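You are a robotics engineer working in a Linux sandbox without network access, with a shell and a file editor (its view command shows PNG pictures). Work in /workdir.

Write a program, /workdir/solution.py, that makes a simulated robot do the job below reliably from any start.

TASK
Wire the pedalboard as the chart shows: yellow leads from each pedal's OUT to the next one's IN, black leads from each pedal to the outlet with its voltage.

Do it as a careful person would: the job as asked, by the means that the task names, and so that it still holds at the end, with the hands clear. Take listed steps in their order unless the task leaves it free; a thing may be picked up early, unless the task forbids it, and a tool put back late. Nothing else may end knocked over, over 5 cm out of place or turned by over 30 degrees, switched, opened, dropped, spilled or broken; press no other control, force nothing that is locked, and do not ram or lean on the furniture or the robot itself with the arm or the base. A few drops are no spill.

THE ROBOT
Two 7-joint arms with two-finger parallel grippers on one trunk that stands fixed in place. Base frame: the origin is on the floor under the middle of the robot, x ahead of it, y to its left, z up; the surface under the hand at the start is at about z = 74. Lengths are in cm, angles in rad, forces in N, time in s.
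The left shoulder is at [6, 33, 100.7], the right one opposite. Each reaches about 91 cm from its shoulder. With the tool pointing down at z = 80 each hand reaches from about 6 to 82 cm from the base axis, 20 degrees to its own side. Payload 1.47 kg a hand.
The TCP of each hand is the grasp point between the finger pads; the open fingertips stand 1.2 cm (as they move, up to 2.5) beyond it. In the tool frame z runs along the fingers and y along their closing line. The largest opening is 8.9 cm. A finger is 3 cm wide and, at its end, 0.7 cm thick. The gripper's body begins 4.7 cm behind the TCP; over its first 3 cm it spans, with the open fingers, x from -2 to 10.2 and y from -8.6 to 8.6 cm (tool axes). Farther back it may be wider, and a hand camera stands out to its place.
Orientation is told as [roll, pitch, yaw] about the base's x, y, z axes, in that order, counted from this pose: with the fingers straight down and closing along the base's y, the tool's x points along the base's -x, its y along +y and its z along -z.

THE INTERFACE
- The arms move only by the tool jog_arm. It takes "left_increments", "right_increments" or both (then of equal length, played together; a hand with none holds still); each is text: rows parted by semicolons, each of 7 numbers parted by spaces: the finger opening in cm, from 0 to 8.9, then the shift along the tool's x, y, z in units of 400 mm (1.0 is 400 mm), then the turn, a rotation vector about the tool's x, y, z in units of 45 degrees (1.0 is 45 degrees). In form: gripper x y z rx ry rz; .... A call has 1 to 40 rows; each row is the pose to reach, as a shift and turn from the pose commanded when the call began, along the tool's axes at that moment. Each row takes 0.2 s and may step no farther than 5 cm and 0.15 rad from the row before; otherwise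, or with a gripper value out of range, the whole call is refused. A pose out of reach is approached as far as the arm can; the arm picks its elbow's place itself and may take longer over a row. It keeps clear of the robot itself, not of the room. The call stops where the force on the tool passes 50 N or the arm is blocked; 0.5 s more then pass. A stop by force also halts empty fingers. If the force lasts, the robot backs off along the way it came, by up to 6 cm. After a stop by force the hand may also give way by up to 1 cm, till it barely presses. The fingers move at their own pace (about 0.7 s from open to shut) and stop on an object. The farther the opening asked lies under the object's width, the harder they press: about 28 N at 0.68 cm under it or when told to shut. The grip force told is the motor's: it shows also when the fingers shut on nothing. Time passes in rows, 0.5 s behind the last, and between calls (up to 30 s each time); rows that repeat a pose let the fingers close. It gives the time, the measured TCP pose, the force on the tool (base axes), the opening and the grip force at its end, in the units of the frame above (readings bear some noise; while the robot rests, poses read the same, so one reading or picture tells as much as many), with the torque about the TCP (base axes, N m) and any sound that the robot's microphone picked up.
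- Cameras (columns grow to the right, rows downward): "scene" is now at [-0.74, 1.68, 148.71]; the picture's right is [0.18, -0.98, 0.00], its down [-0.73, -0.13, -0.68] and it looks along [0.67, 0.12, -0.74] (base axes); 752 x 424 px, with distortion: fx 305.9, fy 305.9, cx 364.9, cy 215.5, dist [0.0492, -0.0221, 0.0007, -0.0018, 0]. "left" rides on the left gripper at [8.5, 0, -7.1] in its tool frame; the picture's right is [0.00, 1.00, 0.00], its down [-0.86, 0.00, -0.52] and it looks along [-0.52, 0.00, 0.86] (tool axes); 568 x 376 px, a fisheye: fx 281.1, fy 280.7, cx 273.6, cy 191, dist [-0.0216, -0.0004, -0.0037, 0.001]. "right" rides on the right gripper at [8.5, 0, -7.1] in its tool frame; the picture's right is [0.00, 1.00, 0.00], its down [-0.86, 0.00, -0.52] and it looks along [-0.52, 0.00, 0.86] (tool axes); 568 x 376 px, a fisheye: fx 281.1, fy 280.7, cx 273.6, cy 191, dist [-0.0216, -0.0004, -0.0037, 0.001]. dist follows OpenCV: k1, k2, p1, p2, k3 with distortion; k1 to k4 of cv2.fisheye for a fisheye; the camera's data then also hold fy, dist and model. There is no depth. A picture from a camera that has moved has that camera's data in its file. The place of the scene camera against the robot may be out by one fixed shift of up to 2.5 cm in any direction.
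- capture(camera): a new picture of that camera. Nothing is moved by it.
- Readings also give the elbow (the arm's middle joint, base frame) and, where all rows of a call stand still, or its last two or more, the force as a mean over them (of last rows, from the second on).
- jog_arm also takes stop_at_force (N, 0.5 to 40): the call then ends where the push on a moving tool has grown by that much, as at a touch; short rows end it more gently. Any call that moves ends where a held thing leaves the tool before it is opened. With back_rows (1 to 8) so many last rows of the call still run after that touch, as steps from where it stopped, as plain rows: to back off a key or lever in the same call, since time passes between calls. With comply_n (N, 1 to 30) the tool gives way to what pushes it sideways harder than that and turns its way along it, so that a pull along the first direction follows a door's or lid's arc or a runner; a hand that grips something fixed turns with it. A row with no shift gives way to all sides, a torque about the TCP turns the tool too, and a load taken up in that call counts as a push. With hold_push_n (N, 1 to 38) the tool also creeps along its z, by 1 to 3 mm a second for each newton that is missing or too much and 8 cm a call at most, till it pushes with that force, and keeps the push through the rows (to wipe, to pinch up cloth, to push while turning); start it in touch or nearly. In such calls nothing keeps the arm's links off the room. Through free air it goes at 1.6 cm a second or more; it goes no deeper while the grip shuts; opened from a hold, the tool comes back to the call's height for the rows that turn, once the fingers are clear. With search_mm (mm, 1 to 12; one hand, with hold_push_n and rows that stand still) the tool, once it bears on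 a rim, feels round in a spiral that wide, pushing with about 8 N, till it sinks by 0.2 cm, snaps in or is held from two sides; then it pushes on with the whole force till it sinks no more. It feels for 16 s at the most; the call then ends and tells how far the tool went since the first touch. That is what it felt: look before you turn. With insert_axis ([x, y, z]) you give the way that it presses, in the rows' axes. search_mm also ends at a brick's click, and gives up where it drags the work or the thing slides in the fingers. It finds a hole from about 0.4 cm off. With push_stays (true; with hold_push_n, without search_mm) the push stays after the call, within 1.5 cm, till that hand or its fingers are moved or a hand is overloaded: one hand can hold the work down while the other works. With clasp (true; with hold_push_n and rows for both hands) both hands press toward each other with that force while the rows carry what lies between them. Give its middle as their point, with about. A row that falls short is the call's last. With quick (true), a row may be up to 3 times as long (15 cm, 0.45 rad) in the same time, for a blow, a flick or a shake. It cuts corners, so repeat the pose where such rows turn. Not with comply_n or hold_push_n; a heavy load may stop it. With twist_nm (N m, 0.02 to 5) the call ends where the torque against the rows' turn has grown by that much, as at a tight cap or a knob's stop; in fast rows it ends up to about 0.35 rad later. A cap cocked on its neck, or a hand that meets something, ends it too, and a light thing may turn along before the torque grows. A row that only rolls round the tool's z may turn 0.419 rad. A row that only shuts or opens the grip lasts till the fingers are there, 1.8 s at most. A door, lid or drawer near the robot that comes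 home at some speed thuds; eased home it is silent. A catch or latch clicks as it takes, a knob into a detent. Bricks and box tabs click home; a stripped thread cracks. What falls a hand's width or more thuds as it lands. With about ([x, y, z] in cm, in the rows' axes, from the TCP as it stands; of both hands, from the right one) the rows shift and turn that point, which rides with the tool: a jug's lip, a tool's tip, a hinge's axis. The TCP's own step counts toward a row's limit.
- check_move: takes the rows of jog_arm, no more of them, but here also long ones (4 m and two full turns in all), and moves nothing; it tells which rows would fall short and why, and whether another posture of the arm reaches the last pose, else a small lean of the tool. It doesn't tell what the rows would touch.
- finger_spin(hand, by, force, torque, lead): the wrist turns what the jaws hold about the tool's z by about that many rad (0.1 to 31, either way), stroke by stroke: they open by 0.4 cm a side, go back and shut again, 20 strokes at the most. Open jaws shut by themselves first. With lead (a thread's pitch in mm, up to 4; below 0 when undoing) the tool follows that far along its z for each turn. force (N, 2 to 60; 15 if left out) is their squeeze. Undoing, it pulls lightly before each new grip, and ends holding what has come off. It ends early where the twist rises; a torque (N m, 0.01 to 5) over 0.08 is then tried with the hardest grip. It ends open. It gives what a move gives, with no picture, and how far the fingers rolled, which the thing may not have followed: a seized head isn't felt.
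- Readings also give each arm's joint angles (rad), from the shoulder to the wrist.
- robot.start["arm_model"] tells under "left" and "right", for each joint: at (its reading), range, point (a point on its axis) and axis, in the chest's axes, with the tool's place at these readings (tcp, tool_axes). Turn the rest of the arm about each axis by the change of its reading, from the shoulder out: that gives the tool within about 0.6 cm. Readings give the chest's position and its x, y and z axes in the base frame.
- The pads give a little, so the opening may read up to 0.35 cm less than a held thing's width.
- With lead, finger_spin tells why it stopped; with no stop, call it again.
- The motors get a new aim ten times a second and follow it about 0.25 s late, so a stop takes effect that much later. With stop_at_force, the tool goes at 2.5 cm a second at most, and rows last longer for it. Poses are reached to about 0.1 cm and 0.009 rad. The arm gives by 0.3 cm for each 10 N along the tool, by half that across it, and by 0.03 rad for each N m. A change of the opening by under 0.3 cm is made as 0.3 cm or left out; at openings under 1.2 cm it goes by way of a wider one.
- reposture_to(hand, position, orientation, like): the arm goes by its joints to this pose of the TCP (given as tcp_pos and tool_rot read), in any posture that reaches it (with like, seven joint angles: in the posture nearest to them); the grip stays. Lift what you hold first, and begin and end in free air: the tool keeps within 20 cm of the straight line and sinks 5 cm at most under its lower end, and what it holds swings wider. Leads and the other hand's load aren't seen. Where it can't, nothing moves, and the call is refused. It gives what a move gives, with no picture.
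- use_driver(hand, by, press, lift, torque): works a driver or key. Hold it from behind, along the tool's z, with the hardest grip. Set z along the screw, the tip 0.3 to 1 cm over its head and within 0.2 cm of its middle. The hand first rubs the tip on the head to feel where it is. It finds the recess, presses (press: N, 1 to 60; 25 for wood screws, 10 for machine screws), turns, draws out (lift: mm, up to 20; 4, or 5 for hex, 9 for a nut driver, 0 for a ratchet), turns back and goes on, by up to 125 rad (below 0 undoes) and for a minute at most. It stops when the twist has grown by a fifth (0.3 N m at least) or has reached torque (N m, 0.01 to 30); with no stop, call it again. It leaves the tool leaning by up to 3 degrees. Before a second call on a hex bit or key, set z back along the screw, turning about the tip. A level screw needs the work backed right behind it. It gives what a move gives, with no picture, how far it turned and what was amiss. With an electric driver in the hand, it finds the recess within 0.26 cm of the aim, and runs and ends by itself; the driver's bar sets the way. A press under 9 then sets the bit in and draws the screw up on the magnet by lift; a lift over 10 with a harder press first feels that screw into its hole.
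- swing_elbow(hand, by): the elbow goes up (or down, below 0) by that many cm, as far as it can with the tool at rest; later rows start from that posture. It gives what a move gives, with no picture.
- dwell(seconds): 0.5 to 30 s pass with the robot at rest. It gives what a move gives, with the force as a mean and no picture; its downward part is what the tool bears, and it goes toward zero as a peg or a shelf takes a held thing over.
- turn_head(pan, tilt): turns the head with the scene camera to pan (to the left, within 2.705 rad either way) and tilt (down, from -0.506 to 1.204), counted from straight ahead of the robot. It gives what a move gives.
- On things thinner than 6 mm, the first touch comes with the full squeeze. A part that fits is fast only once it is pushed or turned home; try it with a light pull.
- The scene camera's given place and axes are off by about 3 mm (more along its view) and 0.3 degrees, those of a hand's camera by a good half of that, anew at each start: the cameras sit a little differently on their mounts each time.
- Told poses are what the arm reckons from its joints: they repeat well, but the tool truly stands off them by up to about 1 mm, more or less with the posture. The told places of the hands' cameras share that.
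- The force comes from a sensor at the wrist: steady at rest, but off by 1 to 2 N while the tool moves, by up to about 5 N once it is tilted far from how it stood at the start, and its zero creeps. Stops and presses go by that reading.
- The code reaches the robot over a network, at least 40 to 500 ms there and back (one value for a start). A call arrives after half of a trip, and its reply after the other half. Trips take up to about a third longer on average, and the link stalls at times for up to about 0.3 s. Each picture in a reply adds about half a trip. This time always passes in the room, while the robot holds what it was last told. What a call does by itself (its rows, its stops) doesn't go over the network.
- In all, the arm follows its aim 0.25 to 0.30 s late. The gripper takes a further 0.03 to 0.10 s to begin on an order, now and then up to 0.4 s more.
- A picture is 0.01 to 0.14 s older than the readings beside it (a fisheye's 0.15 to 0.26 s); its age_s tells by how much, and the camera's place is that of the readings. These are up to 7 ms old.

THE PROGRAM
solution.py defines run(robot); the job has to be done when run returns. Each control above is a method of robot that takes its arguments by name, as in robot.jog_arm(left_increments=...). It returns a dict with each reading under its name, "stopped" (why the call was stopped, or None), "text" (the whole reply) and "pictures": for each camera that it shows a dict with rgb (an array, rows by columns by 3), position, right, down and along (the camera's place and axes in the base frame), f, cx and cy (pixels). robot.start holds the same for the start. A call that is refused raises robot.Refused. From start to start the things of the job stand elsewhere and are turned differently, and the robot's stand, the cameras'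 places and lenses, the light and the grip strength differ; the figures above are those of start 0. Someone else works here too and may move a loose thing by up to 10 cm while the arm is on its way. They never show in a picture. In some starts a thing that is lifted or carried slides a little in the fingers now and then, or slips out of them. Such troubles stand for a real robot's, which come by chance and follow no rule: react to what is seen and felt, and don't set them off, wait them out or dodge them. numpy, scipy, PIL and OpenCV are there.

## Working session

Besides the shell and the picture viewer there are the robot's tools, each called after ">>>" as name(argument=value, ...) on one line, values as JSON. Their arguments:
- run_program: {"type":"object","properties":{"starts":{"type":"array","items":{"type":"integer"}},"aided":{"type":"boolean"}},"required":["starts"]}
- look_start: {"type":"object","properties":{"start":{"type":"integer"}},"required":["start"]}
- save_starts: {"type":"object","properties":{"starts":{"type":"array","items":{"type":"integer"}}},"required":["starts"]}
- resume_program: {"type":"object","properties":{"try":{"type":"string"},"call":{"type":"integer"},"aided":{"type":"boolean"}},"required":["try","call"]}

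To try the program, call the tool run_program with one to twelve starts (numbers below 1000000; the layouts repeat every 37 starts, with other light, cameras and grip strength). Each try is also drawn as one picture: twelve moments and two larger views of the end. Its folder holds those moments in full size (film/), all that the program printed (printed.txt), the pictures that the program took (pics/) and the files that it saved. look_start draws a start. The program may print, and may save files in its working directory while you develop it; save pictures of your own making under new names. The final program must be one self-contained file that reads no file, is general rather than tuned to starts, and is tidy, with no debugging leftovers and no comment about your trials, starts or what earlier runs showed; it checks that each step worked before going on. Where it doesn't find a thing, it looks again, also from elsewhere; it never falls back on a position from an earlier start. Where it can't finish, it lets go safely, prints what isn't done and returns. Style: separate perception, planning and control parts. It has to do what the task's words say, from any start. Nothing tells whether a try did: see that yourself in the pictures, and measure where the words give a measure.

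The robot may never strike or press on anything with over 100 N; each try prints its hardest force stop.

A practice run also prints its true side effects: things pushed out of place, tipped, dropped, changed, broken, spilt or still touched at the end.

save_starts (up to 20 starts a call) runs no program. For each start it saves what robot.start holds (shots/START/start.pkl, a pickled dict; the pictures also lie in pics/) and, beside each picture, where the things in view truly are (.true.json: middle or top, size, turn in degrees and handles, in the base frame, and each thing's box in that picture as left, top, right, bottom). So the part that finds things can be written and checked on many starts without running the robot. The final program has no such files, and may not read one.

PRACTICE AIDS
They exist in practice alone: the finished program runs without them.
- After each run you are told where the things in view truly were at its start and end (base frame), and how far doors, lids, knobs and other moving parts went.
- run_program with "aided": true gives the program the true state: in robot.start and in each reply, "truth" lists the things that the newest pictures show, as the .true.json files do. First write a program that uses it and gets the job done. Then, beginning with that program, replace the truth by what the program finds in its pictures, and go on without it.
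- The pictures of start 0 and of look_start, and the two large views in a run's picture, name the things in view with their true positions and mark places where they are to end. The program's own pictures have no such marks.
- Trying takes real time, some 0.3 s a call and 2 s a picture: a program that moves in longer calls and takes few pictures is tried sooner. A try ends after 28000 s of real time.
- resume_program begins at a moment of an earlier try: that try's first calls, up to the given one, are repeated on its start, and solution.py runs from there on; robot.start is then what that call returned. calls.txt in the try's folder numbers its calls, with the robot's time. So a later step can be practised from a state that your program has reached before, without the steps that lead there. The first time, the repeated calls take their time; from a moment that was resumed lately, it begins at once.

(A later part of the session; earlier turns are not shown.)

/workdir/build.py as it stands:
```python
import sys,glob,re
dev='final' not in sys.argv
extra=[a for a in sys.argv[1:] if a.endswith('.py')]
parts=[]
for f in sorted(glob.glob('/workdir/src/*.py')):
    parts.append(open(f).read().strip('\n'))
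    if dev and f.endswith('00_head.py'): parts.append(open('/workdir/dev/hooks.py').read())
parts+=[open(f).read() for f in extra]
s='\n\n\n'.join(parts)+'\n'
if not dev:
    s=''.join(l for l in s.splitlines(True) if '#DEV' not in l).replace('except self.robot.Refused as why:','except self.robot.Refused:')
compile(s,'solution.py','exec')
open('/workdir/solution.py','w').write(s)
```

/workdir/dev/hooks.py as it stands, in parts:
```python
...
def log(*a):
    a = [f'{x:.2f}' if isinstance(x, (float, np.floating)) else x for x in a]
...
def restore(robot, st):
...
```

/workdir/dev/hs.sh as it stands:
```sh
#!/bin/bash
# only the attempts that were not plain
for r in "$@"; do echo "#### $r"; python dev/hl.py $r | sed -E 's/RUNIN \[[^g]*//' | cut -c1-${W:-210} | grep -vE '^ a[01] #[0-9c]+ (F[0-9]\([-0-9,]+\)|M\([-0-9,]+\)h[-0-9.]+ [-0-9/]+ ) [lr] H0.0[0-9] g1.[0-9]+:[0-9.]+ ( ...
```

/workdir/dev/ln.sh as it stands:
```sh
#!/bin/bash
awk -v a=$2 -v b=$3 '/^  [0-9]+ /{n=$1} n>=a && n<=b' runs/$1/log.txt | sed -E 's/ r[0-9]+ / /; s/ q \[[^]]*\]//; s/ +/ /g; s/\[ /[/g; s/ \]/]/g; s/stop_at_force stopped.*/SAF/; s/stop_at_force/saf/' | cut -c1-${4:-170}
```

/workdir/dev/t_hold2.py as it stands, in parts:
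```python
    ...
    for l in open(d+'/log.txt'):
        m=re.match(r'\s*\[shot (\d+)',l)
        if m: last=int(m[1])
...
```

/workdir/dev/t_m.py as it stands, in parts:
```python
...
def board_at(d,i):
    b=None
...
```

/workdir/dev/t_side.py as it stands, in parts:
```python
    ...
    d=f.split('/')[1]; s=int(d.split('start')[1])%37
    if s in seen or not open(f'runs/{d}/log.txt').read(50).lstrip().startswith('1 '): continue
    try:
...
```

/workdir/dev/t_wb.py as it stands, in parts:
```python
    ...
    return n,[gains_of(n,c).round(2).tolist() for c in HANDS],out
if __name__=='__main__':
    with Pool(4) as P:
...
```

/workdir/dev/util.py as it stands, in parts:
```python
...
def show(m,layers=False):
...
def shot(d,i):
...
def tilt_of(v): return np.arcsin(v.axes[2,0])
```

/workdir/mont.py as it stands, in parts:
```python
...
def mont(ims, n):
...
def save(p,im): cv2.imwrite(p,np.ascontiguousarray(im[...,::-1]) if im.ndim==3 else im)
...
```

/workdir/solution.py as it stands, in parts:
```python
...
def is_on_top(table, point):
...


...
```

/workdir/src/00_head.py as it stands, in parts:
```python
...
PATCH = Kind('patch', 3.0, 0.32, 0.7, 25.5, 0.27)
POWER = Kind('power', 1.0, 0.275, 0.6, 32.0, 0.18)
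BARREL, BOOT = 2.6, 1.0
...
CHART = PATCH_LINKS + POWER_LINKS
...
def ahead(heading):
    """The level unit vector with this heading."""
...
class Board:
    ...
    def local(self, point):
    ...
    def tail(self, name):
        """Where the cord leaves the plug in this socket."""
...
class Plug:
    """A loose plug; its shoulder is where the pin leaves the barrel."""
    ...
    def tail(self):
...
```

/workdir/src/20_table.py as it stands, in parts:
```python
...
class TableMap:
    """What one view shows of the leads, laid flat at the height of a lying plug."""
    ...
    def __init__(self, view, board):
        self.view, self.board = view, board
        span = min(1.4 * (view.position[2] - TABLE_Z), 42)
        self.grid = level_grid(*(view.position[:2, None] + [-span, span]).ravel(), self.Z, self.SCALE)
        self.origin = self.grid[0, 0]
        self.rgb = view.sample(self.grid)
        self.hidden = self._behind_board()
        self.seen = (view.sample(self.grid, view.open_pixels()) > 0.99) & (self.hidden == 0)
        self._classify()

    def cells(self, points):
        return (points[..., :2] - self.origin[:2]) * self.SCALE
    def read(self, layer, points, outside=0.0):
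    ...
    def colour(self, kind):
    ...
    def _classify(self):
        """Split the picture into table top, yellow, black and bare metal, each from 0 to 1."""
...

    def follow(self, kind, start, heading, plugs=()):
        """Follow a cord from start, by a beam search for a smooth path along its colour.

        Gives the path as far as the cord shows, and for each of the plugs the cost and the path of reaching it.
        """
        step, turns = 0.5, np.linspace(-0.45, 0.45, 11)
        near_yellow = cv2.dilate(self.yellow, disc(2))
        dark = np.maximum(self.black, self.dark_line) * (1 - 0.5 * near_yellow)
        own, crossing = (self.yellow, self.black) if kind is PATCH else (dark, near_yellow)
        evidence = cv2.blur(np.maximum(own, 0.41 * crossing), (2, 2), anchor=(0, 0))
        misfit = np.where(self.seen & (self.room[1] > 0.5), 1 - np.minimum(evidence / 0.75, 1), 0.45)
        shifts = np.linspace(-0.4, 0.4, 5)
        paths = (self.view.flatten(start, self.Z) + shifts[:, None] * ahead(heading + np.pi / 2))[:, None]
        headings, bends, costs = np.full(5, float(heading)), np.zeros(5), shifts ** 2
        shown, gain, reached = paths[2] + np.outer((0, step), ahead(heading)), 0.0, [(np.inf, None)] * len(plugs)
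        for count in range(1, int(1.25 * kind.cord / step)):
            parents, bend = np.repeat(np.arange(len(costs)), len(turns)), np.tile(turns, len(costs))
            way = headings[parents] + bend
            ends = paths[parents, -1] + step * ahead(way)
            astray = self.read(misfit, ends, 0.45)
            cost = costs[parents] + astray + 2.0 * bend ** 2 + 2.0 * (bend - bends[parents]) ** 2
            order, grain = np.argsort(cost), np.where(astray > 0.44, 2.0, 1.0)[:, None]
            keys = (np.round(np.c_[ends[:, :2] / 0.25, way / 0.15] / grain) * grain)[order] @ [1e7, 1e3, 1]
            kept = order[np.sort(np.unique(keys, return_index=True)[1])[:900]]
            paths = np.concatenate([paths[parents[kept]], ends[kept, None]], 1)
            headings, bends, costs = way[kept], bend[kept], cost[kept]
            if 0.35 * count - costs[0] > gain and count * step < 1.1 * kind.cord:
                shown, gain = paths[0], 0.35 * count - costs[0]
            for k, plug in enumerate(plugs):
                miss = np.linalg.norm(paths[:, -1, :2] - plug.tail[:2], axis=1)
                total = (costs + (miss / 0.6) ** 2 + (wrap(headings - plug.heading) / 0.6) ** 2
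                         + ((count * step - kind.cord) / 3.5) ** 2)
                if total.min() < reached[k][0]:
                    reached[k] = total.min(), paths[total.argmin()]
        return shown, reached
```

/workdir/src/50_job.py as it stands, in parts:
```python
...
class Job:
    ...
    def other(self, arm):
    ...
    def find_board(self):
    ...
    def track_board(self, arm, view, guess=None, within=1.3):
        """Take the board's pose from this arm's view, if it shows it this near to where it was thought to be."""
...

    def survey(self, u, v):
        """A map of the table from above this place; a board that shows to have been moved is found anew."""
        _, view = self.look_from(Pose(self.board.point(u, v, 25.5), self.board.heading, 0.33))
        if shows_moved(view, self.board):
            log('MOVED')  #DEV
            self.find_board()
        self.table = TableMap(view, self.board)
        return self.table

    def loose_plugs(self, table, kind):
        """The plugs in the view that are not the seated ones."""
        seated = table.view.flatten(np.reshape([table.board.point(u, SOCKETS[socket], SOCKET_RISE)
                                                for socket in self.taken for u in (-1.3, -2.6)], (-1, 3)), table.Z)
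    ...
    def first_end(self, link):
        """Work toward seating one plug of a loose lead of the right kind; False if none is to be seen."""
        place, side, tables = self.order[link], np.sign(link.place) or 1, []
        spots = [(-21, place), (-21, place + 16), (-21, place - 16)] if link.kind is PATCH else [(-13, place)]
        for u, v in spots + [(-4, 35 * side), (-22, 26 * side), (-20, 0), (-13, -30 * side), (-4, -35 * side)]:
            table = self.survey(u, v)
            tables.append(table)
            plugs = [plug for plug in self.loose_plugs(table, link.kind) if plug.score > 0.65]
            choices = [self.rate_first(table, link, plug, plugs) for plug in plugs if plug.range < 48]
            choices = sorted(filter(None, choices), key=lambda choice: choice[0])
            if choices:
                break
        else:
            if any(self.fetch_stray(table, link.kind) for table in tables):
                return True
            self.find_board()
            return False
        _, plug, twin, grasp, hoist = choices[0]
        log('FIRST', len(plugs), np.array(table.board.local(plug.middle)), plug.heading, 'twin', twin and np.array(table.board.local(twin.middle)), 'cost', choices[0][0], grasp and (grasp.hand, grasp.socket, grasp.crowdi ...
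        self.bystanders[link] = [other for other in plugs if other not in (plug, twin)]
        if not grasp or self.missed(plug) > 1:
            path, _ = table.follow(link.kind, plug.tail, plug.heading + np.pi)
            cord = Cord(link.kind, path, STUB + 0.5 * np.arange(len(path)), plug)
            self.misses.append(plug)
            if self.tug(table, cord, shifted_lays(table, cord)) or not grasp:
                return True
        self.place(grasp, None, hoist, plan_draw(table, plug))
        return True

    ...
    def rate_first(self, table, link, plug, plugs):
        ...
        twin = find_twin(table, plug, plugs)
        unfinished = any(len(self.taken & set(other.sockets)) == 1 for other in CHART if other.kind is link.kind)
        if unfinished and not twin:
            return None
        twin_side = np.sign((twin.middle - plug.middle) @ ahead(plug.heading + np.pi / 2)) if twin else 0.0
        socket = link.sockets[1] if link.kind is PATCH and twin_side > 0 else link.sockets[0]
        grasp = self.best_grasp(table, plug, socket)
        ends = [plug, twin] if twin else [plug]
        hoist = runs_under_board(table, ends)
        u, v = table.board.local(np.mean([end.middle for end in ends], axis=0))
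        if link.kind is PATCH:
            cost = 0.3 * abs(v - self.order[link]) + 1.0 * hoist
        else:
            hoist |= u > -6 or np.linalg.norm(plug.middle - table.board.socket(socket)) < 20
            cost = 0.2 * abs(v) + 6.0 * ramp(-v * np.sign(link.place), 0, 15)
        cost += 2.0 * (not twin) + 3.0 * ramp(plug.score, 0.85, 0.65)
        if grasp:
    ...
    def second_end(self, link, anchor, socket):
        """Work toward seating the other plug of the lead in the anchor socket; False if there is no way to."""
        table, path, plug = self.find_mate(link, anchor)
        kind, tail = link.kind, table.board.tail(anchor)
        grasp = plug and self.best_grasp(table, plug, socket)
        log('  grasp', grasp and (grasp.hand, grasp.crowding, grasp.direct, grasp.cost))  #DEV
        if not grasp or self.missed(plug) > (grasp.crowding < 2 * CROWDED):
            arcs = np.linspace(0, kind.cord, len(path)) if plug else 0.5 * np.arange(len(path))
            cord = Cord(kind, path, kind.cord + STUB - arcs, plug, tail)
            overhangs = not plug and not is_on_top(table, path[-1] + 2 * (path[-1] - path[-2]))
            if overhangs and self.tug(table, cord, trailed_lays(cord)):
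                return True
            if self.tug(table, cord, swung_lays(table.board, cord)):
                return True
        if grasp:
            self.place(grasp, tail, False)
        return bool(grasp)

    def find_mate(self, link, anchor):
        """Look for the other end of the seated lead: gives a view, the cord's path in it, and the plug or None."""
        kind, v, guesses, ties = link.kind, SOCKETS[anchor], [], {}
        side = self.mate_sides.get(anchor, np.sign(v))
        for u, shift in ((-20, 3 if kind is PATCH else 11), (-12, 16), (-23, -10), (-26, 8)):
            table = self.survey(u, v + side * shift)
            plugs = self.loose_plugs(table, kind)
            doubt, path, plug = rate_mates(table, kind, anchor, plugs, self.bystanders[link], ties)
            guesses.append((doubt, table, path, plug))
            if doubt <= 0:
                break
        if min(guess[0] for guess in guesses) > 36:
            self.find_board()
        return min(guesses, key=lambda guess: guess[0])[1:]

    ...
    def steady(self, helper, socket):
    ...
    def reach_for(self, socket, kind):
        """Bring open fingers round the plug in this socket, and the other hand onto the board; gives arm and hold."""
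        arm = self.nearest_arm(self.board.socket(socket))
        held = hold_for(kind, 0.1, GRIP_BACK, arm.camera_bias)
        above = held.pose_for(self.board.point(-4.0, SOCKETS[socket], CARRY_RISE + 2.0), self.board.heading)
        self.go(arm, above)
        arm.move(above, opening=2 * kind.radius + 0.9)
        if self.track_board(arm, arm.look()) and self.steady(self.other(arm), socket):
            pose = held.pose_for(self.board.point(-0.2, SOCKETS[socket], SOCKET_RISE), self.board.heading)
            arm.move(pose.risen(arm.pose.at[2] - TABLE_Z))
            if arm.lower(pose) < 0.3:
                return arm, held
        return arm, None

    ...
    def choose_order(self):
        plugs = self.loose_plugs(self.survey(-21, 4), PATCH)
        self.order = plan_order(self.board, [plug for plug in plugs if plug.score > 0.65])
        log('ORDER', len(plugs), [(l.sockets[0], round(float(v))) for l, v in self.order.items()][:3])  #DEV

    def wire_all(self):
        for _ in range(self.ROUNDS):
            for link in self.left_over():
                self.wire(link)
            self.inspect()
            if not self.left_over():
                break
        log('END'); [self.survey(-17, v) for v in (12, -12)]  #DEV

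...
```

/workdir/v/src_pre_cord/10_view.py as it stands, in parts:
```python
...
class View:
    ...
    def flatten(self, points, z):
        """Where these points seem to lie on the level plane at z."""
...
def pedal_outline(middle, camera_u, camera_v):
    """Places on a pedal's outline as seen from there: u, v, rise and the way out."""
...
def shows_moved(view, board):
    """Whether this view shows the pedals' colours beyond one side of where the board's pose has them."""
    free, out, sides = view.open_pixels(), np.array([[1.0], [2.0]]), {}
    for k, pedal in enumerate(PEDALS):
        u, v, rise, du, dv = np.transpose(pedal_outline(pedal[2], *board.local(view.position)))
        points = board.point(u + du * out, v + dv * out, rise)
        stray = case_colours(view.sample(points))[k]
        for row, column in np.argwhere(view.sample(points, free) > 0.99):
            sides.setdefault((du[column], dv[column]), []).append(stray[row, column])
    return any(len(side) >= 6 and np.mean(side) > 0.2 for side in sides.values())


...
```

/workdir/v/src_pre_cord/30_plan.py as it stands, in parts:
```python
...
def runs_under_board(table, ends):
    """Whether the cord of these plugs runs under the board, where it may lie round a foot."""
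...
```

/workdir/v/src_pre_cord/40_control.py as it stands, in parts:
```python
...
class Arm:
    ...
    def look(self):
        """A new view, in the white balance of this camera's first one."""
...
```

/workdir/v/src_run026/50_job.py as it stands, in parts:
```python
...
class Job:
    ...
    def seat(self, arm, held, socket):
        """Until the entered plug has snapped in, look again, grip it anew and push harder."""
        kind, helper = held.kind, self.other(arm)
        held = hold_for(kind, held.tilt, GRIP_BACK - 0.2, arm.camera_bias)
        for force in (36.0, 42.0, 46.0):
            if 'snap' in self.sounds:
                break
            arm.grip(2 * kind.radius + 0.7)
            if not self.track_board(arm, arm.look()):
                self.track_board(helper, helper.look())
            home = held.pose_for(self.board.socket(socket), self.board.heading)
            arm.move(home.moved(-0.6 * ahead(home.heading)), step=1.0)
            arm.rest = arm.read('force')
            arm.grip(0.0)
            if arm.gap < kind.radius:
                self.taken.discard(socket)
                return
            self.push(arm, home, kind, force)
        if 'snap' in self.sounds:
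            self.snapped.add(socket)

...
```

```bash
cd /workdir; cp -r src v/src_run037; python - <<'E'
import re
def sub(f,a,b):
    s=open(f).read(); assert s.count(a)==1,(f,a,s.count(a)); open(f,'w').write(s.replace(a,b))
f='src/20_table.py'
sub(f,"""        self._classify()

""","""        self.finished = np.zeros(self.seen.shape, np.float32)
        self._classify()

""")
sub(f,"""    def follow(self, kind, start, heading, plugs=()):
        \"\"\"Follow a cord from start, by a beam search for a smooth path along its colour.

        Gives the path as far as the cord shows, and for each of the plugs the cost and the path of reaching it.
""","""    def mark_finished(self, link):
        \"\"\"Note where the cord of this finished link runs, so that it isn't taken for a loose one.\"\"\"
        first, second = (self.view.flatten(self.board.tail(socket), self.Z) for socket in link.sockets)
        end = Plug(link.kind, second + (BARREL + BOOT) * ahead(self.board.heading), self.board.heading)
        cost, path = self.follow(link.kind, first, self.board.heading + np.pi, [end])[1][0]
        log('  FINISHED', link.sockets[0], round(float(cost), 1))  #DEV
        if cost < 25:
            cv2.polylines(self.finished, [np.round(self.cells(path)[:, ::-1]).astype(np.int32)], False, 1.0, 5)

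    def follow(self, kind, start, heading, plugs=()):
        \"\"\"Follow a cord from start, by a beam search for a smooth path along its colour.

        Gives the path as far as a loose cord shows, and for each of the plugs the cost and the path of reaching it.
""")
sub(f,"headings, bends, costs = np.full(5, float(heading)), np.zeros(5), shifts ** 2","headings, bends, costs, borrowed = np.full(5, float(heading)), np.zeros(5), shifts ** 2, np.zeros(5)")
sub(f,"""            if 0.35 * count - costs[0] > gain and count * step < 1.1 * kind.cord:
                shown, gain = paths[0], 0.35 * count - costs[0]
""","""            borrowed = borrowed[parents[kept]] + self.read(self.finished, ends[kept])
            gains = 0.35 * count - costs - 0.45 * borrowed
            if gains.max() > gain and count * step < 1.1 * kind.cord:
                shown, gain = paths[gains.argmax()], gains.max()
""")
f='src/50_job.py'
sub(f,"""        self.table = TableMap(view, self.board)
        return self.table
""","""        self.table = TableMap(view, self.board)
        for link in CHART:
            if link.kind is kind and self.taken >= set(link.sockets):
                self.table.mark_finished(link)
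        return self.table
""")
sub(f,'''    def survey(self, u, v):
        """A map of the table from above this place; a board that shows to have been moved is found anew."""''','''    def survey(self, kind, u, v):
        """A map of the table for this kind of lead from above this place; a board that has moved is found anew."""''')
sub(f,"            table = self.survey(u, v)\n","            table = self.survey(link.kind, u, v)\n")
sub(f,"self.survey(u, v + side * shift)","self.survey(kind, u, v + side * shift)")
sub(f,"self.survey(-21, 4)","self.survey(PATCH, -21, 4)")
sub(f,"self.survey(-17, v)","self.survey(None, -17, v)")
sub(f,"hoist = runs_under_board(table, ends)","hoist = not twin or runs_under_board(table, ends)")
E
cat > dev/t_fin.py <<'E'
from dev.t_m import *
import dev.util as U
# python -m dev.t_fin run:shot ...   marks finished cords and follows the anchor, from states.txt/log
ims=[]
def state(d,i):
    link=empty=None; done=set()
    for l in open(f'runs/{d}/log.txt'):
        m=re.match(r'\s*\[shot (\d+)',l)
        if m and int(m[1])>=i: break
        m=re.match(r"LINK \('(.*)', '(.*)'\) attempt \d+ empty (.*)",l)
        if m:
            link=(m[1],m[2]); empty=eval(m[3])
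            if not empty: done.add(link)
    return link,empty,done
U.log=lambda *a: print(*a,end=';')
if __name__=='__main__':
  for spec in sys.argv[1:]:
    if ':' in spec: d,spec=spec.split(':'); d=d if '_' in d else d.replace('s','_start')
    i=int(spec); m=TableMap(shot(d,i),board_at(d,i)); im=show(m); t0=time.time()
    link,empty,done=state(d,i); kind=POWER if link[0][-1]=='V' else PATCH
    if d.startswith('037'): done={l.sockets for l in CHART}-{link}
    a=[s for s in link if s not in empty][0]
    old=m.follow(kind,m.board.tail(a),m.board.heading+np.pi)[0]
    for l in CHART:
        if l.kind is kind and l.sockets in done: m.mark_finished(l)
    path=m.follow(kind,m.board.tail(a),m.board.heading+np.pi)[0]
    im[m.finished>0]=im[m.finished>0]*0.5+(0,120,0)
    cv2.polylines(im,[np.array([pt(m,q) for q in old])],False,(255,0,0),1)
    cv2.polylines(im,[np.array([pt(m,q) for q in path])],False,(255,0,255),2)
    print(d,i,len(old)/2,len(path)/2,'overhangs',not is_on_top(m, path[-1] + 2 * (path[-1] - path[-2])),round(time.time()-t0,1))
    im=cv2.resize(up(im)[90:400],None,fx=0.6,fy=0.6,interpolation=cv2.INTER_AREA); cv2.putText(im,f'{d} {i}',(5,15),0,0.45,(255,255,0),1); ims.append(im)
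  save('v/a.png',mont(ims,4))
E
python -m dev.t_fin 037s130:11 12 13 14 17 18 19 20 22 23 24 25; W=200 dev/hs.sh $(ls runs | grep -E '^(029|031|035)_') | grep -E '####|==|M- .*(TUG|ANEW)' | grep -B2 'M- ' | grep -v '^--' | cut -c1-110 | head -90
```

```text
  FINISHED FUZZ 9V 18.0;  FINISHED REVERB 24V 6.4;  FINISHED PHASER 18V 11.0;037_start130 11 32.5 25.5 overhangs True 1.2
  FINISHED FUZZ 9V 23.5;  FINISHED REVERB 24V 5.8;  FINISHED PHASER 18V 19.1;037_start130 12 31.5 15.5 overhangs False 1.6
  FINISHED FUZZ 9V 8.7;  FINISHED REVERB 24V 6.0;  FINISHED PHASER 18V 5.4;037_start130 13 31.5 26.0 overhangs True 1.3
  FINISHED FUZZ 9V 17.5;  FINISHED REVERB 24V 8.0;  FINISHED PHASER 18V 10.7;037_start130 14 26.5 26.5 overhangs True 1.4
  FINISHED FUZZ 9V 18.7;  FINISHED REVERB 24V 5.9;  FINISHED PHASER 18V 10.3;037_start130 17 33.0 25.5 overhangs True 1.2
  FINISHED FUZZ 9V 23.1;  FINISHED REVERB 24V 6.0;  FINISHED PHASER 18V 19.4;037_start130 18 32.0 15.5 overhangs False 1.3
  FINISHED FUZZ 9V 9.0;  FINISHED REVERB 24V 6.4;  FINISHED PHASER 18V 5.1;037_start130 19 32.0 26.0 overhangs True 1.3
  FINISHED FUZZ 9V 16.9;  FINISHED REVERB 24V 8.7;  FINISHED PHASER 18V 10.9;037_start130 20 26.5 26.5 overhangs True 1.1
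  FINISHED FUZZ 9V 17.9;  FINISHED REVERB 24V 5.9;  FINISHED PHASER 18V 10.7;037_start130 22 32.0 25.5 overhangs True 1.4
  FINISHED FUZZ 9V 22.8;  FINISHED REVERB 24V 5.5;  FINISHED PHASER 18V 19.2;037_start130 23 31.5 15.5 overhangs False 1.4
  FINISHED FUZZ 9V 8.6;  FINISHED REVERB 24V 6.2;  FINISHED PHASER 18V 5.4;037_start130 24 31.5 26.0 overhangs True 1.3
  FINISHED FUZZ 9V 16.9;  FINISHED REVERB 24V 8.7;  FINISHED PHASER 18V 10.3;037_start130 25 26.5 26.5 overhangs True 1.3
#### 029_start23
== DELAY OUT, REVERB IN
 a1 #23c188 M- M- M- M-  nograsp TUG(-7,-19>-12,-27)
== FUZZ 9V, POWER 9V
== DELAY 12V, POWER 12V
 a2 #68c510 M- M- M- M-  nograsp TUG(-18,-7>-15,-24)
== PHASER OUT, DELAY IN
== DELAY OUT, REVERB IN
 a1 #31c219 M(-2,-13)h-2.7 20/-5 M(-2,-13)h-2.9 19/-2 M(-2,-13)h-2.6 23/-8 M-  nograsp TUG(-10,-12>-17,-12)
== FUZZ OUT, PHASER IN
== DELAY OUT, REVERB IN
 a1 #28c199 M- M(-1,-20)h1.9 20/4 M- M-  nograsp TUG(-9,-16>-16,-11)
== FUZZ OUT, PHASER IN
== PHASER OUT, DELAY IN
 a7 #114c377 M(-11,26)h0.7 8/7 M- M(-12,-1)h-1.2 2/14 M(-14,32)h1.6 14/1  nograsp TUG(-14,12>-17,5) SHIFT None
== DELAY OUT, REVERB IN
 a1 #155c539 M(-4,-15)h-3.1 16/-1 M- M(-2,-14)h0.9 3/20  nograsp TUG(-11,-17>-17,-21)
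#### 031_start41
== PHASER OUT, DELAY IN
 a1 #7c47 M- M- M(-2,7)h0.2 2/23  nograsp TUG(-7,6>-13,-1)
== DELAY OUT, REVERB IN
== FUZZ 9V, POWER 9V
 a3 #48c389 M- M- M- M-  nograsp TUG(-20,7>-19,7)
== REVERB 24V, POWER 24V
== PHASER 18V, POWER 18V
 a11 #93c699 M- M- M(-5,14)h0.7 4/15  nograsp TUG(-11,9>-15,-1)
 a12 #97c717 M- M- M(-4,14)h0.9 4/21  nograsp TUG(-14,4>-21,8)
== DELAY OUT, REVERB IN
== FUZZ 9V, POWER 9V
 a2 #35c280 M- M- M- M-  nograsp TUG(-21,17>-21,18)
 a3 #40c298 M- M- M- M-  nograsp TUG(-20,19>-20,25)
 a4 #45c316 M- M- M- M-  nograsp TUG(-21,25>-17,15)
 a5 #50c334 M- M- M- M-  nograsp TUG(-17,18>-19,21)
 a6 #55c352 M- M- M- M-  nograsp TUG(-23,18>-14,10)
 a7 #60c370 M- M- M- M-  nograsp TUG(-22,11>-20,31)
 a8 #65c389 M- M- M- M-  nograsp TUG(-13,22>-15,22)
 a10 #74c448 M- M- M- M-  nograsp TUG(-19,25>-12,13)
 a11 #79c466 M- M- M- M-  nograsp TUG(-13,17>-14,18)
 a12 #85c486 M- M- M- M-  nograsp TUG(-22,14>-20,30)
 a13 #90c504 M- M- M- M-  nograsp TUG(-20,22>-20,25)
 a14 #96c524 M- M- M- M-  nograsp TUG(-22,29>-19,11)
 a15 #101c543 M- M- M- M-  nograsp TUG(-19,13>-20,18)
== DELAY 12V, POWER 12V
== FUZZ 9V, POWER 9V
 a0 #145c835 M- M- M- M-  nograsp TUG(-15,20>-16,24)
 a1 #150c853 M- M- M- M-  nograsp TUG(-22,24>-15,30)
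== DELAY 12V, POWER 12V
== FUZZ 9V, POWER 9V
 a10 #126c808 M(-1,1)h-0.1 22/3 M- M(-6,8)h-1.7 30/-6 M(-8,-8)h-0.3 34/-3  nograsp TUGNone
 a11 #130c816 M(-1,1)h-0.1 21/-7 M- M(-1,4)h-0.3 21/-4 M(-8,-8)h-0.3 32/-2  nograsp TUGNone
 a13 #139c839 M(-1,1)h-0.1 21/4 M- M(-1,4)h-0.3 22/-6 M(-8,-8)h-0.4 32/-3  nograsp TUGNone
 a4 #168c992 M(-1,1)h-0.1 6/9 M- M(-8,-7)h0.0 35/-10 M(-8,-8)h-0.5 28/-3  nograsp TUG(-9,11>-18,22)
 a5 #173c1005 M(-1,1)h-0.1 6/9 M- M(-1,4)h0.2 14/1 M(-1,2)h-0.2 8/-1  nograsp TUG(-9,11>-15,17)
 a6 #178c1020 M(-1,1)h-0.1 6/9 M- M(-1,4)h-0.4 11/4 M(-1,2)h-0.2 8/-0  nograsp TUG(-9,11>-18,22)
 a7 #183c1035 M(-1,1)h-0.1 7/8 M- M(-8,-7)h0.1 37/-10 M(-1,2)h-0.2 9/-1  nograsp TUG(-9,10>-17,27)
 a8 #188c1048 M(-1,1)h-0.1 6/9 M- M(-1,4)h-0.4 12/6 M(-1,2)h-0.3 9/-2  nograsp TUG(-9,10>-17,27)
 a9 #193c1061 M(-1,1)h-0.1 6/8 M- M(-1,4)h-0.3 11/7 M(-8,-8)h-0.3 32/-3  nograsp TUG(-10,14>-12,26)
 a15 #222c1197 M(-1,1)h-0.1 6/8 M- M(-1,6)h0.4 10/7 M(-1,2)h-0.3 8/-0  nograsp TUG(-10,14>-13,20) END
```

View /workdir/v/a.png

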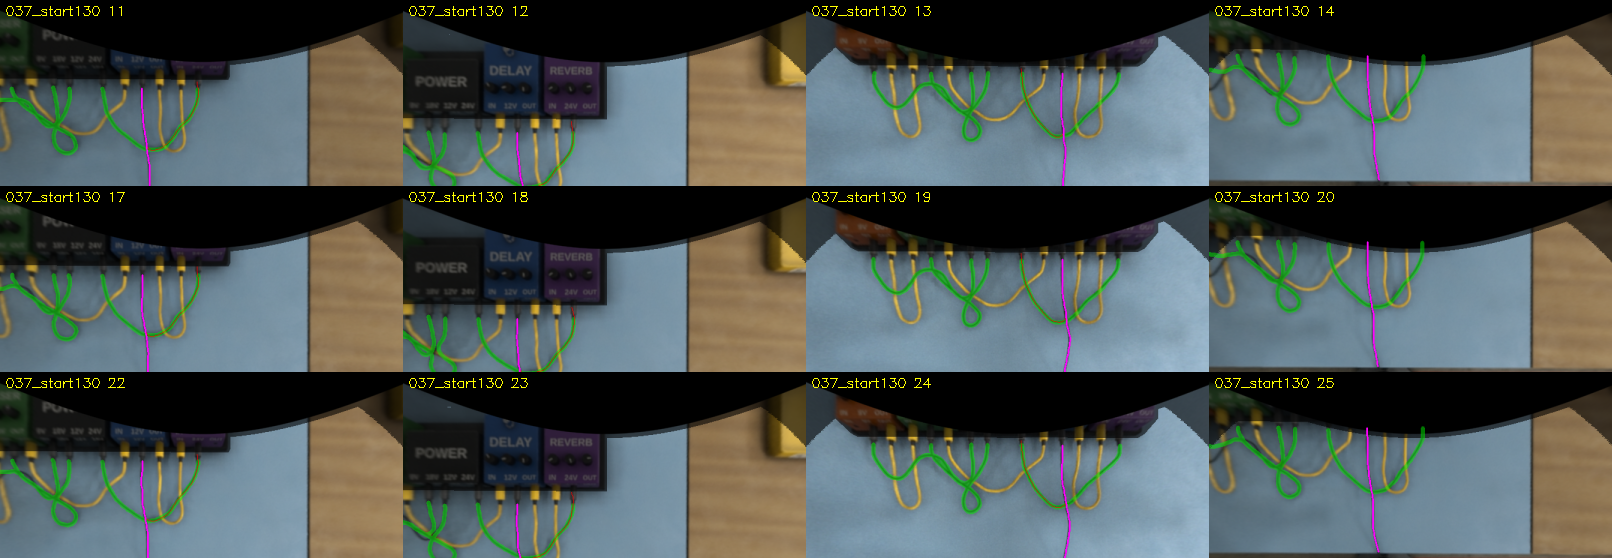

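```bash
cd /workdir; python - <<'E'
def sub(f,a,b):
    s=open(f).read(); assert s.count(a)==1,(f,a,s.count(a)); open(f,'w').write(s.replace(a,b))
f='src/10_view.py'
sub(f,"""        u, v, rise, du, dv = np.transpose(pedal_outline(pedal[2], *board.local(view.position)))
        points = board""","""        outline = pedal_outline(pedal[2], *board.local(view.position))
        outline += [(0.0, v, rise, 0, dv) for u, v, _, _, dv in outline if u == 1.0 for rise in (3.6, 4.6, 5.6)]
        u, v, rise, du, dv = np.transpose(outline)
        points = board""")
E
cat > dev/t_mv.py <<'E'
from dev.t_fin import *
U.log=lambda *a: None
n=0
for d in sys.argv[1:]:
    txt=open(f'runs/{d}/log.txt').read().split('\n'); hits=[]
    for k,l in enumerate(txt):
        m=re.match(r'\s*\[shot (\d+)',l)
        if not m: continue
        i=int(m[1]); nxt=txt[k+1] if k+1<len(txt) else ''
        if nxt.startswith(('BOARD','HOLD')) or 'SHIFT' in nxt: continue
        # board known before the shot
        b=board_at(d,i-1)
        if b is None: continue
        v=shot(d,i)
        if abs(tilt_of(v)-0.55)<0.05: continue
        n+=1
        if shows_moved(v,b): hits.append((i,nxt[:5]))
    print(d,hits)
print(n)
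E
python -m dev.t_mv 037_start130 $(ls runs | grep -E '^(029|031|035)_') 2>&1 | cut -c1-250
```

```text
037_start130 [(27, '  MAT'), (30, '  MAT'), (32, '  MAT'), (35, '  MAT'), (38, '  MAT'), (40, '  MAT'), (42, '  MAT'), (44, '  MAT'), (46, '  MAT'), (48, '  MAT'), (51, '  MAT')]
029_start22 []
029_start23 []
029_start25 []
029_start27 []
029_start28 []
029_start29 [(38, 'MOVED')]
029_start30 []
029_start32 []
031_start35 [(149, 'FIRST'), (556, '  188')]
031_start39 []
031_start40 []
031_start41 []
031_start43 []
031_start45 []
031_start46 []
031_start47 []
035_start111 []
035_start130 []
035_start132 []
035_start135 []
035_start136 []
035_start147 []
035_start155 []
035_start35 []
1827
```

```bash
cd /workdir; python - <<'E'
def sub(f,a,b):
    s=open(f).read(); assert s.count(a)==1,(f,a,s.count(a)); open(f,'w').write(s.replace(a,b))
sub('src/50_job.py',"""        if self.track_board(arm, arm.look()) and self.steady(self.other(arm), socket):
""","""        if not self.track_board(arm, arm.look()):
            self.find_board()
        elif self.steady(self.other(arm), socket):
""")
E
cat > dev/t_fin2.py <<'E'
from dev.t_fin import *
U.log=lambda *a: None
n=0; out=[]
for d in sys.argv[1:]:
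    txt=open(f'runs/{d}/log.txt').read().split('\n')
    for k,l in enumerate(txt):
        m=re.match(r'\s*\[shot (\d+)',l)
        if not m or 'MATES' not in txt[k+1]: continue
        i=int(m[1]); link,empty,done=state(d,i); kind=POWER if link[0][-1]=='V' else PATCH
        fin=[l for l in CHART if l.kind is kind and l.sockets in done and l.sockets!=link]
        if not fin or len(empty)!=1 or i>110: continue
        m=TableMap(shot(d,i),board_at(d,i)); a=[s for s in link if s not in empty][0]
        old=m.follow(kind,m.board.tail(a),m.board.heading+np.pi)[0]
        for l in fin: m.mark_finished(l)
        path=m.follow(kind,m.board.tail(a),m.board.heading+np.pi)[0]; n+=1
        if np.linalg.norm(old[-1]-path[-1])>2: out.append(f'{d}:{i}')
print(n,len(out),' '.join(out))
E
(python -m dev.t_fin2 $(ls runs | grep -E '^(029|031)_' | head -12) > /tmp/a1 &  python -m dev.t_fin2 $(ls runs | grep -E '^(029|031|035)_' | tail -12) > /tmp/a2; wait); cat /tmp/a1 /tmp/a2
```

```text
98 1 031_start40:63
106 15 031_start47:71 035_start132:76 035_start132:80 035_start132:82 035_start132:84 035_start132:89 035_start132:94 035_start136:89 035_start136:91 035_start136:99 035_start136:101 035_start136:104 035_start136:106 035_start136:108 035_start136:110
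```

```bash
cd /workdir; sed -i 's/up(im)\[90:400\]/up(im)[130:480]/' dev/t_fin.py; python -m dev.t_fin 031s40:63 031s47:71 035s132:76 80 82 84 89 94 035s136:89 91 99 101 | sed 's/FINISHED//g'
```

```text
   FUZZ 9V 17.2;   REVERB 24V 3.6;   PHASER 18V 6.7;031_start40 63 35.5 32.0 overhangs False 1.3
   FUZZ 9V 5.3;   REVERB 24V 15.7;031_start47 71 35.5 32.0 overhangs False 1.0
   FUZZ 9V 8.3;   REVERB 24V 351.6;035_start132 76 34.5 35.5 overhangs False 1.0
   FUZZ 9V 5.6;   REVERB 24V 318.8;035_start132 80 34.5 32.0 overhangs False 1.0
   FUZZ 9V 5.6;   REVERB 24V 320.6;035_start132 82 34.5 35.0 overhangs False 1.0
   FUZZ 9V 5.1;   REVERB 24V 355.3;035_start132 84 34.5 35.0 overhangs False 1.1
   FUZZ 9V 5.1;   REVERB 24V 320.6;035_start132 89 34.0 32.5 overhangs False 1.1
   FUZZ 9V 7.7;   REVERB 24V 234.5;035_start132 94 35.5 16.5 overhangs False 1.0
   FUZZ 9V 17.3;   REVERB 24V 6.1;   PHASER 18V 9.9;035_start136 89 35.5 34.0 overhangs False 1.4
   FUZZ 9V 17.1;   REVERB 24V 5.9;   PHASER 18V 10.0;035_start136 91 35.5 34.0 overhangs False 1.2
   FUZZ 9V 9.5;   REVERB 24V 284.8;   PHASER 18V 18.4;   DELAY 12V 18.6;035_start136 99 35.5 1.0 overhangs False 1.5
   FUZZ 9V 9.3;   REVERB 24V 357.2;   PHASER 18V 17.7;   DELAY 12V 17.9;035_start136 101 35.5 1.0 overhangs False 1.8
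```

View /workdir/v/a.png

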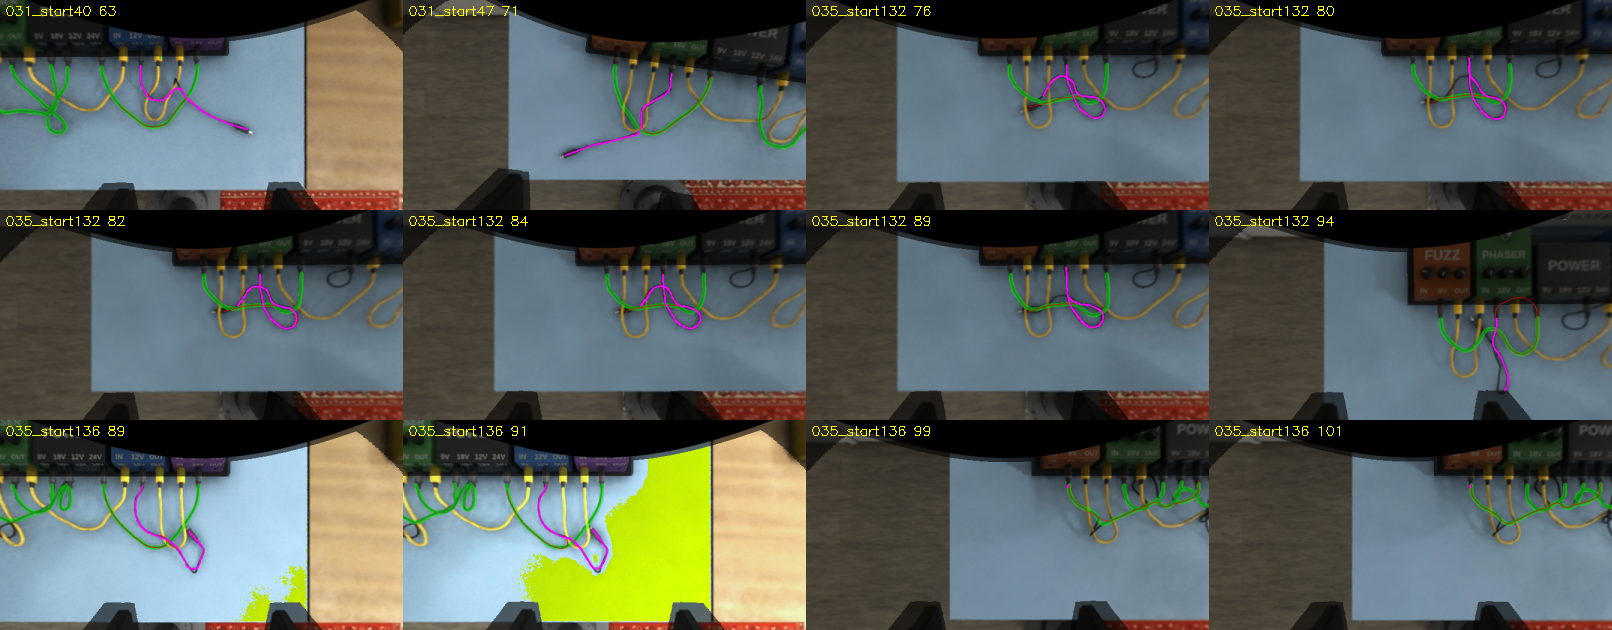

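```bash
cd /workdir; cat dev/mk.py; cat dev/e99.py | cut -c1-400; W=140 dev/hs.sh 035_start135 | head -20
```

```text
import sys
# python dev/mk.py RUN CALL 'code'  -> dev/e99.py
run,call,code=sys.argv[1],int(sys.argv[2]),sys.argv[3]
st=[eval(l) for l in open(f'/workdir/runs/{run}/states.txt')]
s=[x for x in st if x['call']==call]
if not s: print('calls',[x['call'] for x in st]); sys.exit(1)
open('/workdir/dev/e99.py','w').write(f"def run(robot):\n    J=restore(robot,{s[0]!r})\n    {code}\n    log('END'); [J.survey(-17, v) for v in (12, -12)]\n")
def run(robot):
    J=restore(robot,{'call': 447, 'board': (59.17560910343202, 2.826552733430111, -0.0024569243837011547), 'taken': ['DELAY IN', 'DELAY OUT', 'FUZZ 9V', 'FUZZ OUT', 'PHASER 18V', 'PHASER IN', 'PHASER OUT', 'POWER 18V', 'POWER 24V', 'POWER 9V', 'REVERB 24V', 'REVERB IN'], 'snapped': ['DELAY IN', 'DELAY OUT', 'FUZZ 9V', 'FUZZ OUT', 'PHASER 18V', 'PHASER IN', 'PHASER OUT', 'POWER 18V', 'POWER 24V', '
    J.wire(CHART[6]); J.inspect()
    log('END'); [J.survey(-17, v) for v in (12, -12)]
#### 035_start135
 #0c3 ORDER 6 [('FUZZ OUT', 17), ('PHASER OUT', -5), ('DELAY OUT',
== DELAY OUT, REVERB IN
 a1 #23c183 M(-3,-22)h-0.4 3/22  nograsp TUG(-9,-18>-13,-26)
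 a2 #25c195 M(-8,-24)h-0.9 2/23  r H0.00 g1.41:2.16 g1.41:2.23 SNAP
== FUZZ 9V, POWER 9V
 a0 #29c229 F4(-6,26) nograsp TUG(-6,26>-10,23)
 a2 #35c280 M- M- M- M-  nograsp TUG(-21,17>-21,18)
 a3 #40c298 M- M- M- M-  nograsp TUG(-20,19>-20,25)
 a4 #45c316 M- M- M- M-  nograsp TUG(-21,25>-17,15)
 a5 #50c334 M- M- M- M-  nograsp TUG(-17,18>-19,21)
 a6 #55c352 M- M- M- M-  nograsp TUG(-23,18>-14,10)
 a7 #60c370 M- M- M- M-  nograsp TUG(-22,11>-20,31)
 a8 #65c389 M- M- M- M-  nograsp TUG(-13,22>-15,22)
 a9 #71c410 ANEW FUZZ 9V True STOP@420[ the held thing left the tool;] g0.00:NO nosnap
 a10 #74c448 M- M- M- M-  nograsp TUG(-19,25>-12,13)
 a11 #79c466 M- M- M- M-  nograsp TUG(-13,17>-14,18)
 a12 #85c486 M- M- M- M-  nograsp TUG(-22,14>-20,30)
 a13 #90c504 M- M- M- M-  nograsp TUG(-20,22>-20,25)
 a14 #96c524 M- M- M- M-  nograsp TUG(-22,29>-19,11)
```

```bash
cd /workdir; cat > dev/mk.py <<'E'
import sys
# python dev/mk.py RUN CALL 'code' [RUN CALL 'code' ...] -> dev/e99.py ; dispatches on the start's t
a=sys.argv[1:]; out="def run(robot):\n    t=robot.start['t']\n    cases=[\n"; codes=[]
for run,call,code in zip(a[::3],map(int,a[1::3]),a[2::3]):
    st=[eval(l) for l in open(f'/workdir/runs/{run}/states.txt')]
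    s=[x for x in st if x['call']==call]
    if not s: print('calls',[x['call'] for x in st]); sys.exit(1)
    t=[float(l.split()[1]) for l in open(f'/workdir/runs/{run}/calls.txt') if l.split()[0]==str(call)][0]
    out+=f"        ({t},{s[0]!r},{code!r}),\n"
out+="    ]\n    _,s,code=min(cases,key=lambda c:abs(c[0]-t))\n    J=restore(robot,s)\n    exec(code)\n    log('END'); [J.survey(None,-17, v) for v in (12, -12)]\n"
open('/workdir/dev/e99.py','w').write(out)
E
python dev/mk.py 035_start135 278 "J.wire(CHART[3])" 037_start130 505 "J.wire(CHART[6])"; grep -n 'LINK\|CARRY\|FIRST' runs/035_start135/log.txt | sed -n 18,30p | cut -c1-200
```

```text
308:CARRY hoist False
341:LINK ('DELAY OUT', 'REVERB IN') attempt 3 empty []
342:LINK ('FUZZ 9V', 'POWER 9V') attempt 0 empty ['FUZZ 9V', 'POWER 9V']
346:FIRST 4 [-5.71 25.94] -2.92 twin [-4.94 21.99] cost 6.19 None [6.2, 6.5, 8.2, 8.2]
359:LINK ('FUZZ 9V', 'POWER 9V') attempt 1 empty ['FUZZ 9V', 'POWER 9V']
362:FIRST 4 [-9.93 23.14] -2.75 twin [-6.41 19.04] cost 4.39 ('left', 'FUZZ 9V', np.float64(0.0), np.True_) [4.4, 8.2, 8.2, 11.5]
374:CARRY hoist True
415:LINK ('FUZZ 9V', 'POWER 9V') attempt 2 empty ['POWER 9V']
441:LINK ('FUZZ 9V', 'POWER 9V') attempt 3 empty ['POWER 9V']
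467:LINK ('FUZZ 9V', 'POWER 9V') attempt 4 empty ['POWER 9V']
493:LINK ('FUZZ 9V', 'POWER 9V') attempt 5 empty ['POWER 9V']
519:LINK ('FUZZ 9V', 'POWER 9V') attempt 6 empty ['POWER 9V']
545:LINK ('FUZZ 9V', 'POWER 9V') attempt 7 empty ['POWER 9V']
```

```bash
cd /workdir; dev/ln.sh 035_start135 246 280 170 | head -70; python build.py dev/e99.py; cut -c1-100 dev/e99.py; python dev/lint.py | head
```

```text
 246 l jog4 t434 [41.73 36.84 76.7] err [0.03 0.06 0.03] h-2.76/-2.75 tilt0.103 F [0.2 -0.1 -0.3] gap 2.43 saf 
 247 l jog1 t435 [41.76 36.81 76.67] err [0.03 -0.03 -0.03] h-2.76/-2.76 tilt0.101 F [0.1 -0.1 -0.3] gap 1.22 
 [shot 33 call 248]
HOLD 1.22 [2.25 -0.04 2.31] [-0.15 0.09]
 249 l jog15 t440 [41.72 36.83 84.06] err [-0.04 0.02 0.06] h-2.76/-2.76 tilt0.101 F [0.2 0.1 -0.7] gap 1.22 saf 
CARRY hoist True
 250 l jog40 t448 [33.27 36.72 94.84] err [-0.01 -0.07 0.02] h-2.76/-2.76 tilt0.101 F [0. -0.1 -0.8] gap 1.22 saf 
 251 l jog39 t457 [32.61 36.88 113.94] err [-0.03 0.1 -0.06] h-2.76/-2.76 tilt0.103 F [0. 0. -0.7] gap 1.22 saf 
LANDING [-19. -4.]
 252 l jog40 t466 [32.09 17.21 114.03] err [0.08 0.02 0.05] h-0.78/-0.78 tilt0.468 F [0.3 -0.1 -1.] gap 1.22 saf 
 253 l jog19 t470 [31.75 9.34 114.04] err [-0.03 0.03 0.04] h0.00/0.00 tilt0.595 F [0.1 0. -1.] gap 1.22 saf 
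 254 l jog40 t479 [39.21 24.48 104.45] err [-0.01 -0.02 -0.02] h0.00/0.00 tilt0.317 F [-0.2 -0.1 -1.] gap 1.22 saf 
 255 l jog40 t488 [44.05 34.47 89.34] err [-0.06 -0.01 0.04] h0.00/0.00 tilt0.124 F [-0.1 -0.1 -0.4] gap 1.22 saf 
 256 l jog10 t490 [44.76 35.77 84.56] err [0.04 0.03 -0.01] h0.01/0.00 tilt0.099 F [0.2 0. -0.5] gap 1.22 saf 
 [shot 34 call 257]
HOLD 1.22 [2.1 -0.04 2.29] [0.03 -0.04]
BOARD [50.62 13.26 0.76] 0.26
STEADY [4.67 3.47] 0.79 0.10
 258 r travel0 t494 [55.33 16.66 93.05] err [0.06 -0.1 0.05] h0.79/0.79 tilt0.101 F [0.1 0.7 -0.4] gap 8.85 
 259 r jog3 t496 [55.16 16.87 86.35] err [-0.11 0.11 -0.06] h0.79/0.79 tilt0.096 F [0.4 1.4 -0.3] gap 0.00 
 260 r jog5 t498 [55.35 16.79 84.16] err [0.08 0.03 0.05] h0.80/0.79 tilt0.101 F [0.2 1. -0.5] gap 0.00 saf 
 261 r jog11 t500 [55.29 16.72 83.58] err [0.02 -0.04 0.67] h0.79/0.79 tilt0.101 F [0.2 0.4 0.5] gap 0.00 SAF
 262 l jog1 t501 [46.47 35.54 84.56] err [-0.03 -0.05 0.] h0.01/0.01 tilt0.098 F [-0.1 0.2 -0.8] gap 1.22 
 263 l jog8 t504 [46.47 35.55 80.75] err [-0.03 -0.04 -0.05] h0.01/0.01 tilt0.105 F [-0.4 -0.1 -0.8] gap 1.22 saf 
 264 l jog7 t505 [47.09 35.56 80.76] err [-0.61 -0.04 -0.04] h-0.00/0.01 tilt0.103 F [0.4 -1.4 -0.8] gap 1.22 SAF
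 265 r nudge3 t507 [55.24 16.67 83.62] err [1.03 0.41 3.07] h0.79/0.00 tilt0.138 F [4.6 -0.2 29.2] gap 0.00 
 PUSH 1.01 [0.8 -1.3 0.] 0.00 -0.01 1.22 other [0.4 0.8 -0.5]
 266 l nudge2 t508 [47.18 35.53 80.78] err [-0.31 0.03 0.02] h0.01/0.00 tilt0.096 F [-3.8 -1.1 -0.8] gap 1.22 
 PUSH 0.92 [-3.4 -1. 0.] -0.01 0.01 1.22 other [4.6 -0.3 30.1]
 267 l nudge2 t509 [47.4 35.51 80.8] err [-0.49 0.05 0.04] h0.01/0.00 tilt0.098 F [-8.9 -0.7 3.] gap 1.22 
 PUSH 0.70 [-8.5 -0.6 3.8] -0.00 0.01 1.22 other [4.9 -0.3 29.6]
 268 l nudge2 t510 [47.51 35.53 80.8] err [-0.78 0.09 -0.13] h0.01/0.00 tilt0.089 F [-13.9 0.6 2.3] gap 1.22 
 PUSH 0.59 [-13.5 0.7 3.1] -0.01 -0.00 1.22 other [5. -0.1 29.8]
 269 l nudge2 t511 [47.77 35.53 80.79] err [-0.92 0.05 -0.28] h0.01/0.00 tilt0.094 F [-14.8 -0.3 0.8] gap 1.22 
 PUSH 0.33 [-14.4 -0.2 1.6] -0.01 -0.00 1.22 other [5. -0.1 29.8]
 270 l nudge2 t512 [47.98 35.54 80.77] err [-1.11 0.06 -0.38] h0.01/0.00 tilt0.096 F [-19.5 0. 1.5] gap 1.22 heard: snap
 PUSH 0.12 [-19.1 0.1 2.3] -0.01 0.00 1.22 other [5.1 0. 29.8]
 271 l jog3 t514 [47.98 35.53 80.78] err [0. -0.01 0.01] h0.02/0.01 tilt0.092 F [1.9 -1.7 -5.] gap 1.22 
 272 r jog3 t515 [55.2 16.65 83.63] err [-0.04 -0.02 0.01] h0.79/0.79 tilt0.143 F [0.3 1. -0.3] gap 0.00 
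INSERT {'snap'} off [-0.12 -0.07 -0.02] tilt -0.01 yaw 0.01
 273 l jog1 t517 [47.98 35.63 80.82] err [0. 0.1 0.04] h0.01/0.02 tilt0.091 F [-0.2 0.2 -0.5] gap 1.86 
 274 l jog2 t519 [47.92 35.67 86.48] err [-0.06 0.04 -0.02] h0.02/0.01 tilt0.093 F [-0.1 0.2 -0.6] gap 1.86 
 275 l jog4 t520 [47.89 35.6 92.99] err [-0.09 -0.03 -0.01] h0.01/0.01 tilt0.091 F [-0.1 0.1 -0.8] gap 8.85 
 276 r jog1 t522 [55.23 16.73 86.36] err [0.03 0.08 -0.14] h0.79/0.79 tilt0.143 F [0.2 1.1 -0.4] gap 0.00 
 277 r jog4 t524 [55.18 16.69 93.03] err [-0.02 0.04 0.03] h0.79/0.79 tilt0.141 F [0.3 0.9 -0.4] gap 8.89 
 278 r travel0 t528 [36.09 -51.98 103.68] err [0.09 0.03 -0.02] h-0.50/-0.50 tilt0.201 F [0.3 0.6 -0.6] gap 8.89 
LINK ('FUZZ 9V', 'POWER 9V') attempt 2 empty ['POWER 9V']
 279 l travel0 t530 [30.51 24.53 99.43] err [-0.03 0.02 -0.07] h0.01/0.01 tilt0.330 F [0.1 0.1 -0.8] gap 8.85 
 [shot 35 call 280]
 MATES 35.50 expected 0 []
def run(robot):
    t=robot.start['t']
    cases=[
        (527.6,{'call': 278, 'board': (50.62297654113497, 13.260705872310297, 0.007615011163791161),
        (1109.0,{'call': 505, 'board': (59.38200484119944, 2.7875676661393274, -0.00416160685375289)
    ]
    _,s,code=min(cases,key=lambda c:abs(c[0]-t))
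    J=restore(robot,s)
    exec(code)
    log('END'); [J.survey(None,-17, v) for v in (12, -12)]
unused import os
log( 182 def log(*a):
log( 189 pickle.dump(p, open(f'shot{_N[0]:03d}.pkl', 'wb')); log(f'  [shot {_N[0]} call {_CALLS[0]}]'); _N[0]
log( 195 log(f'  {_CALLS[0]} {arm.hand[0]} {what}{n} t{r["t"]:.0f} r{time.time()-_T0:.0f}', p.at, 'err', p.at
log( 559 log('  FINISHED', link.sockets[0], round(float(cost), 1))  #DEV
log( 794 log('  RUNIN', np.array(options).round(2).tolist())  #DEV
log( 838 log('  MATES', len(shown) / 2, 'expected', len(expected), [(np.array(table.board.local(p.middle)).ro
log( 1198 log('REFUSED', why); _CALLS[0] += 1  #DEV
log( 1258 log('  PUSH', short, force, self.pose.tilt - home.tilt, self.pose.heading - home.heading, self.gap, 
log( 1334 log('BOARD None', fit)  #DEV
```

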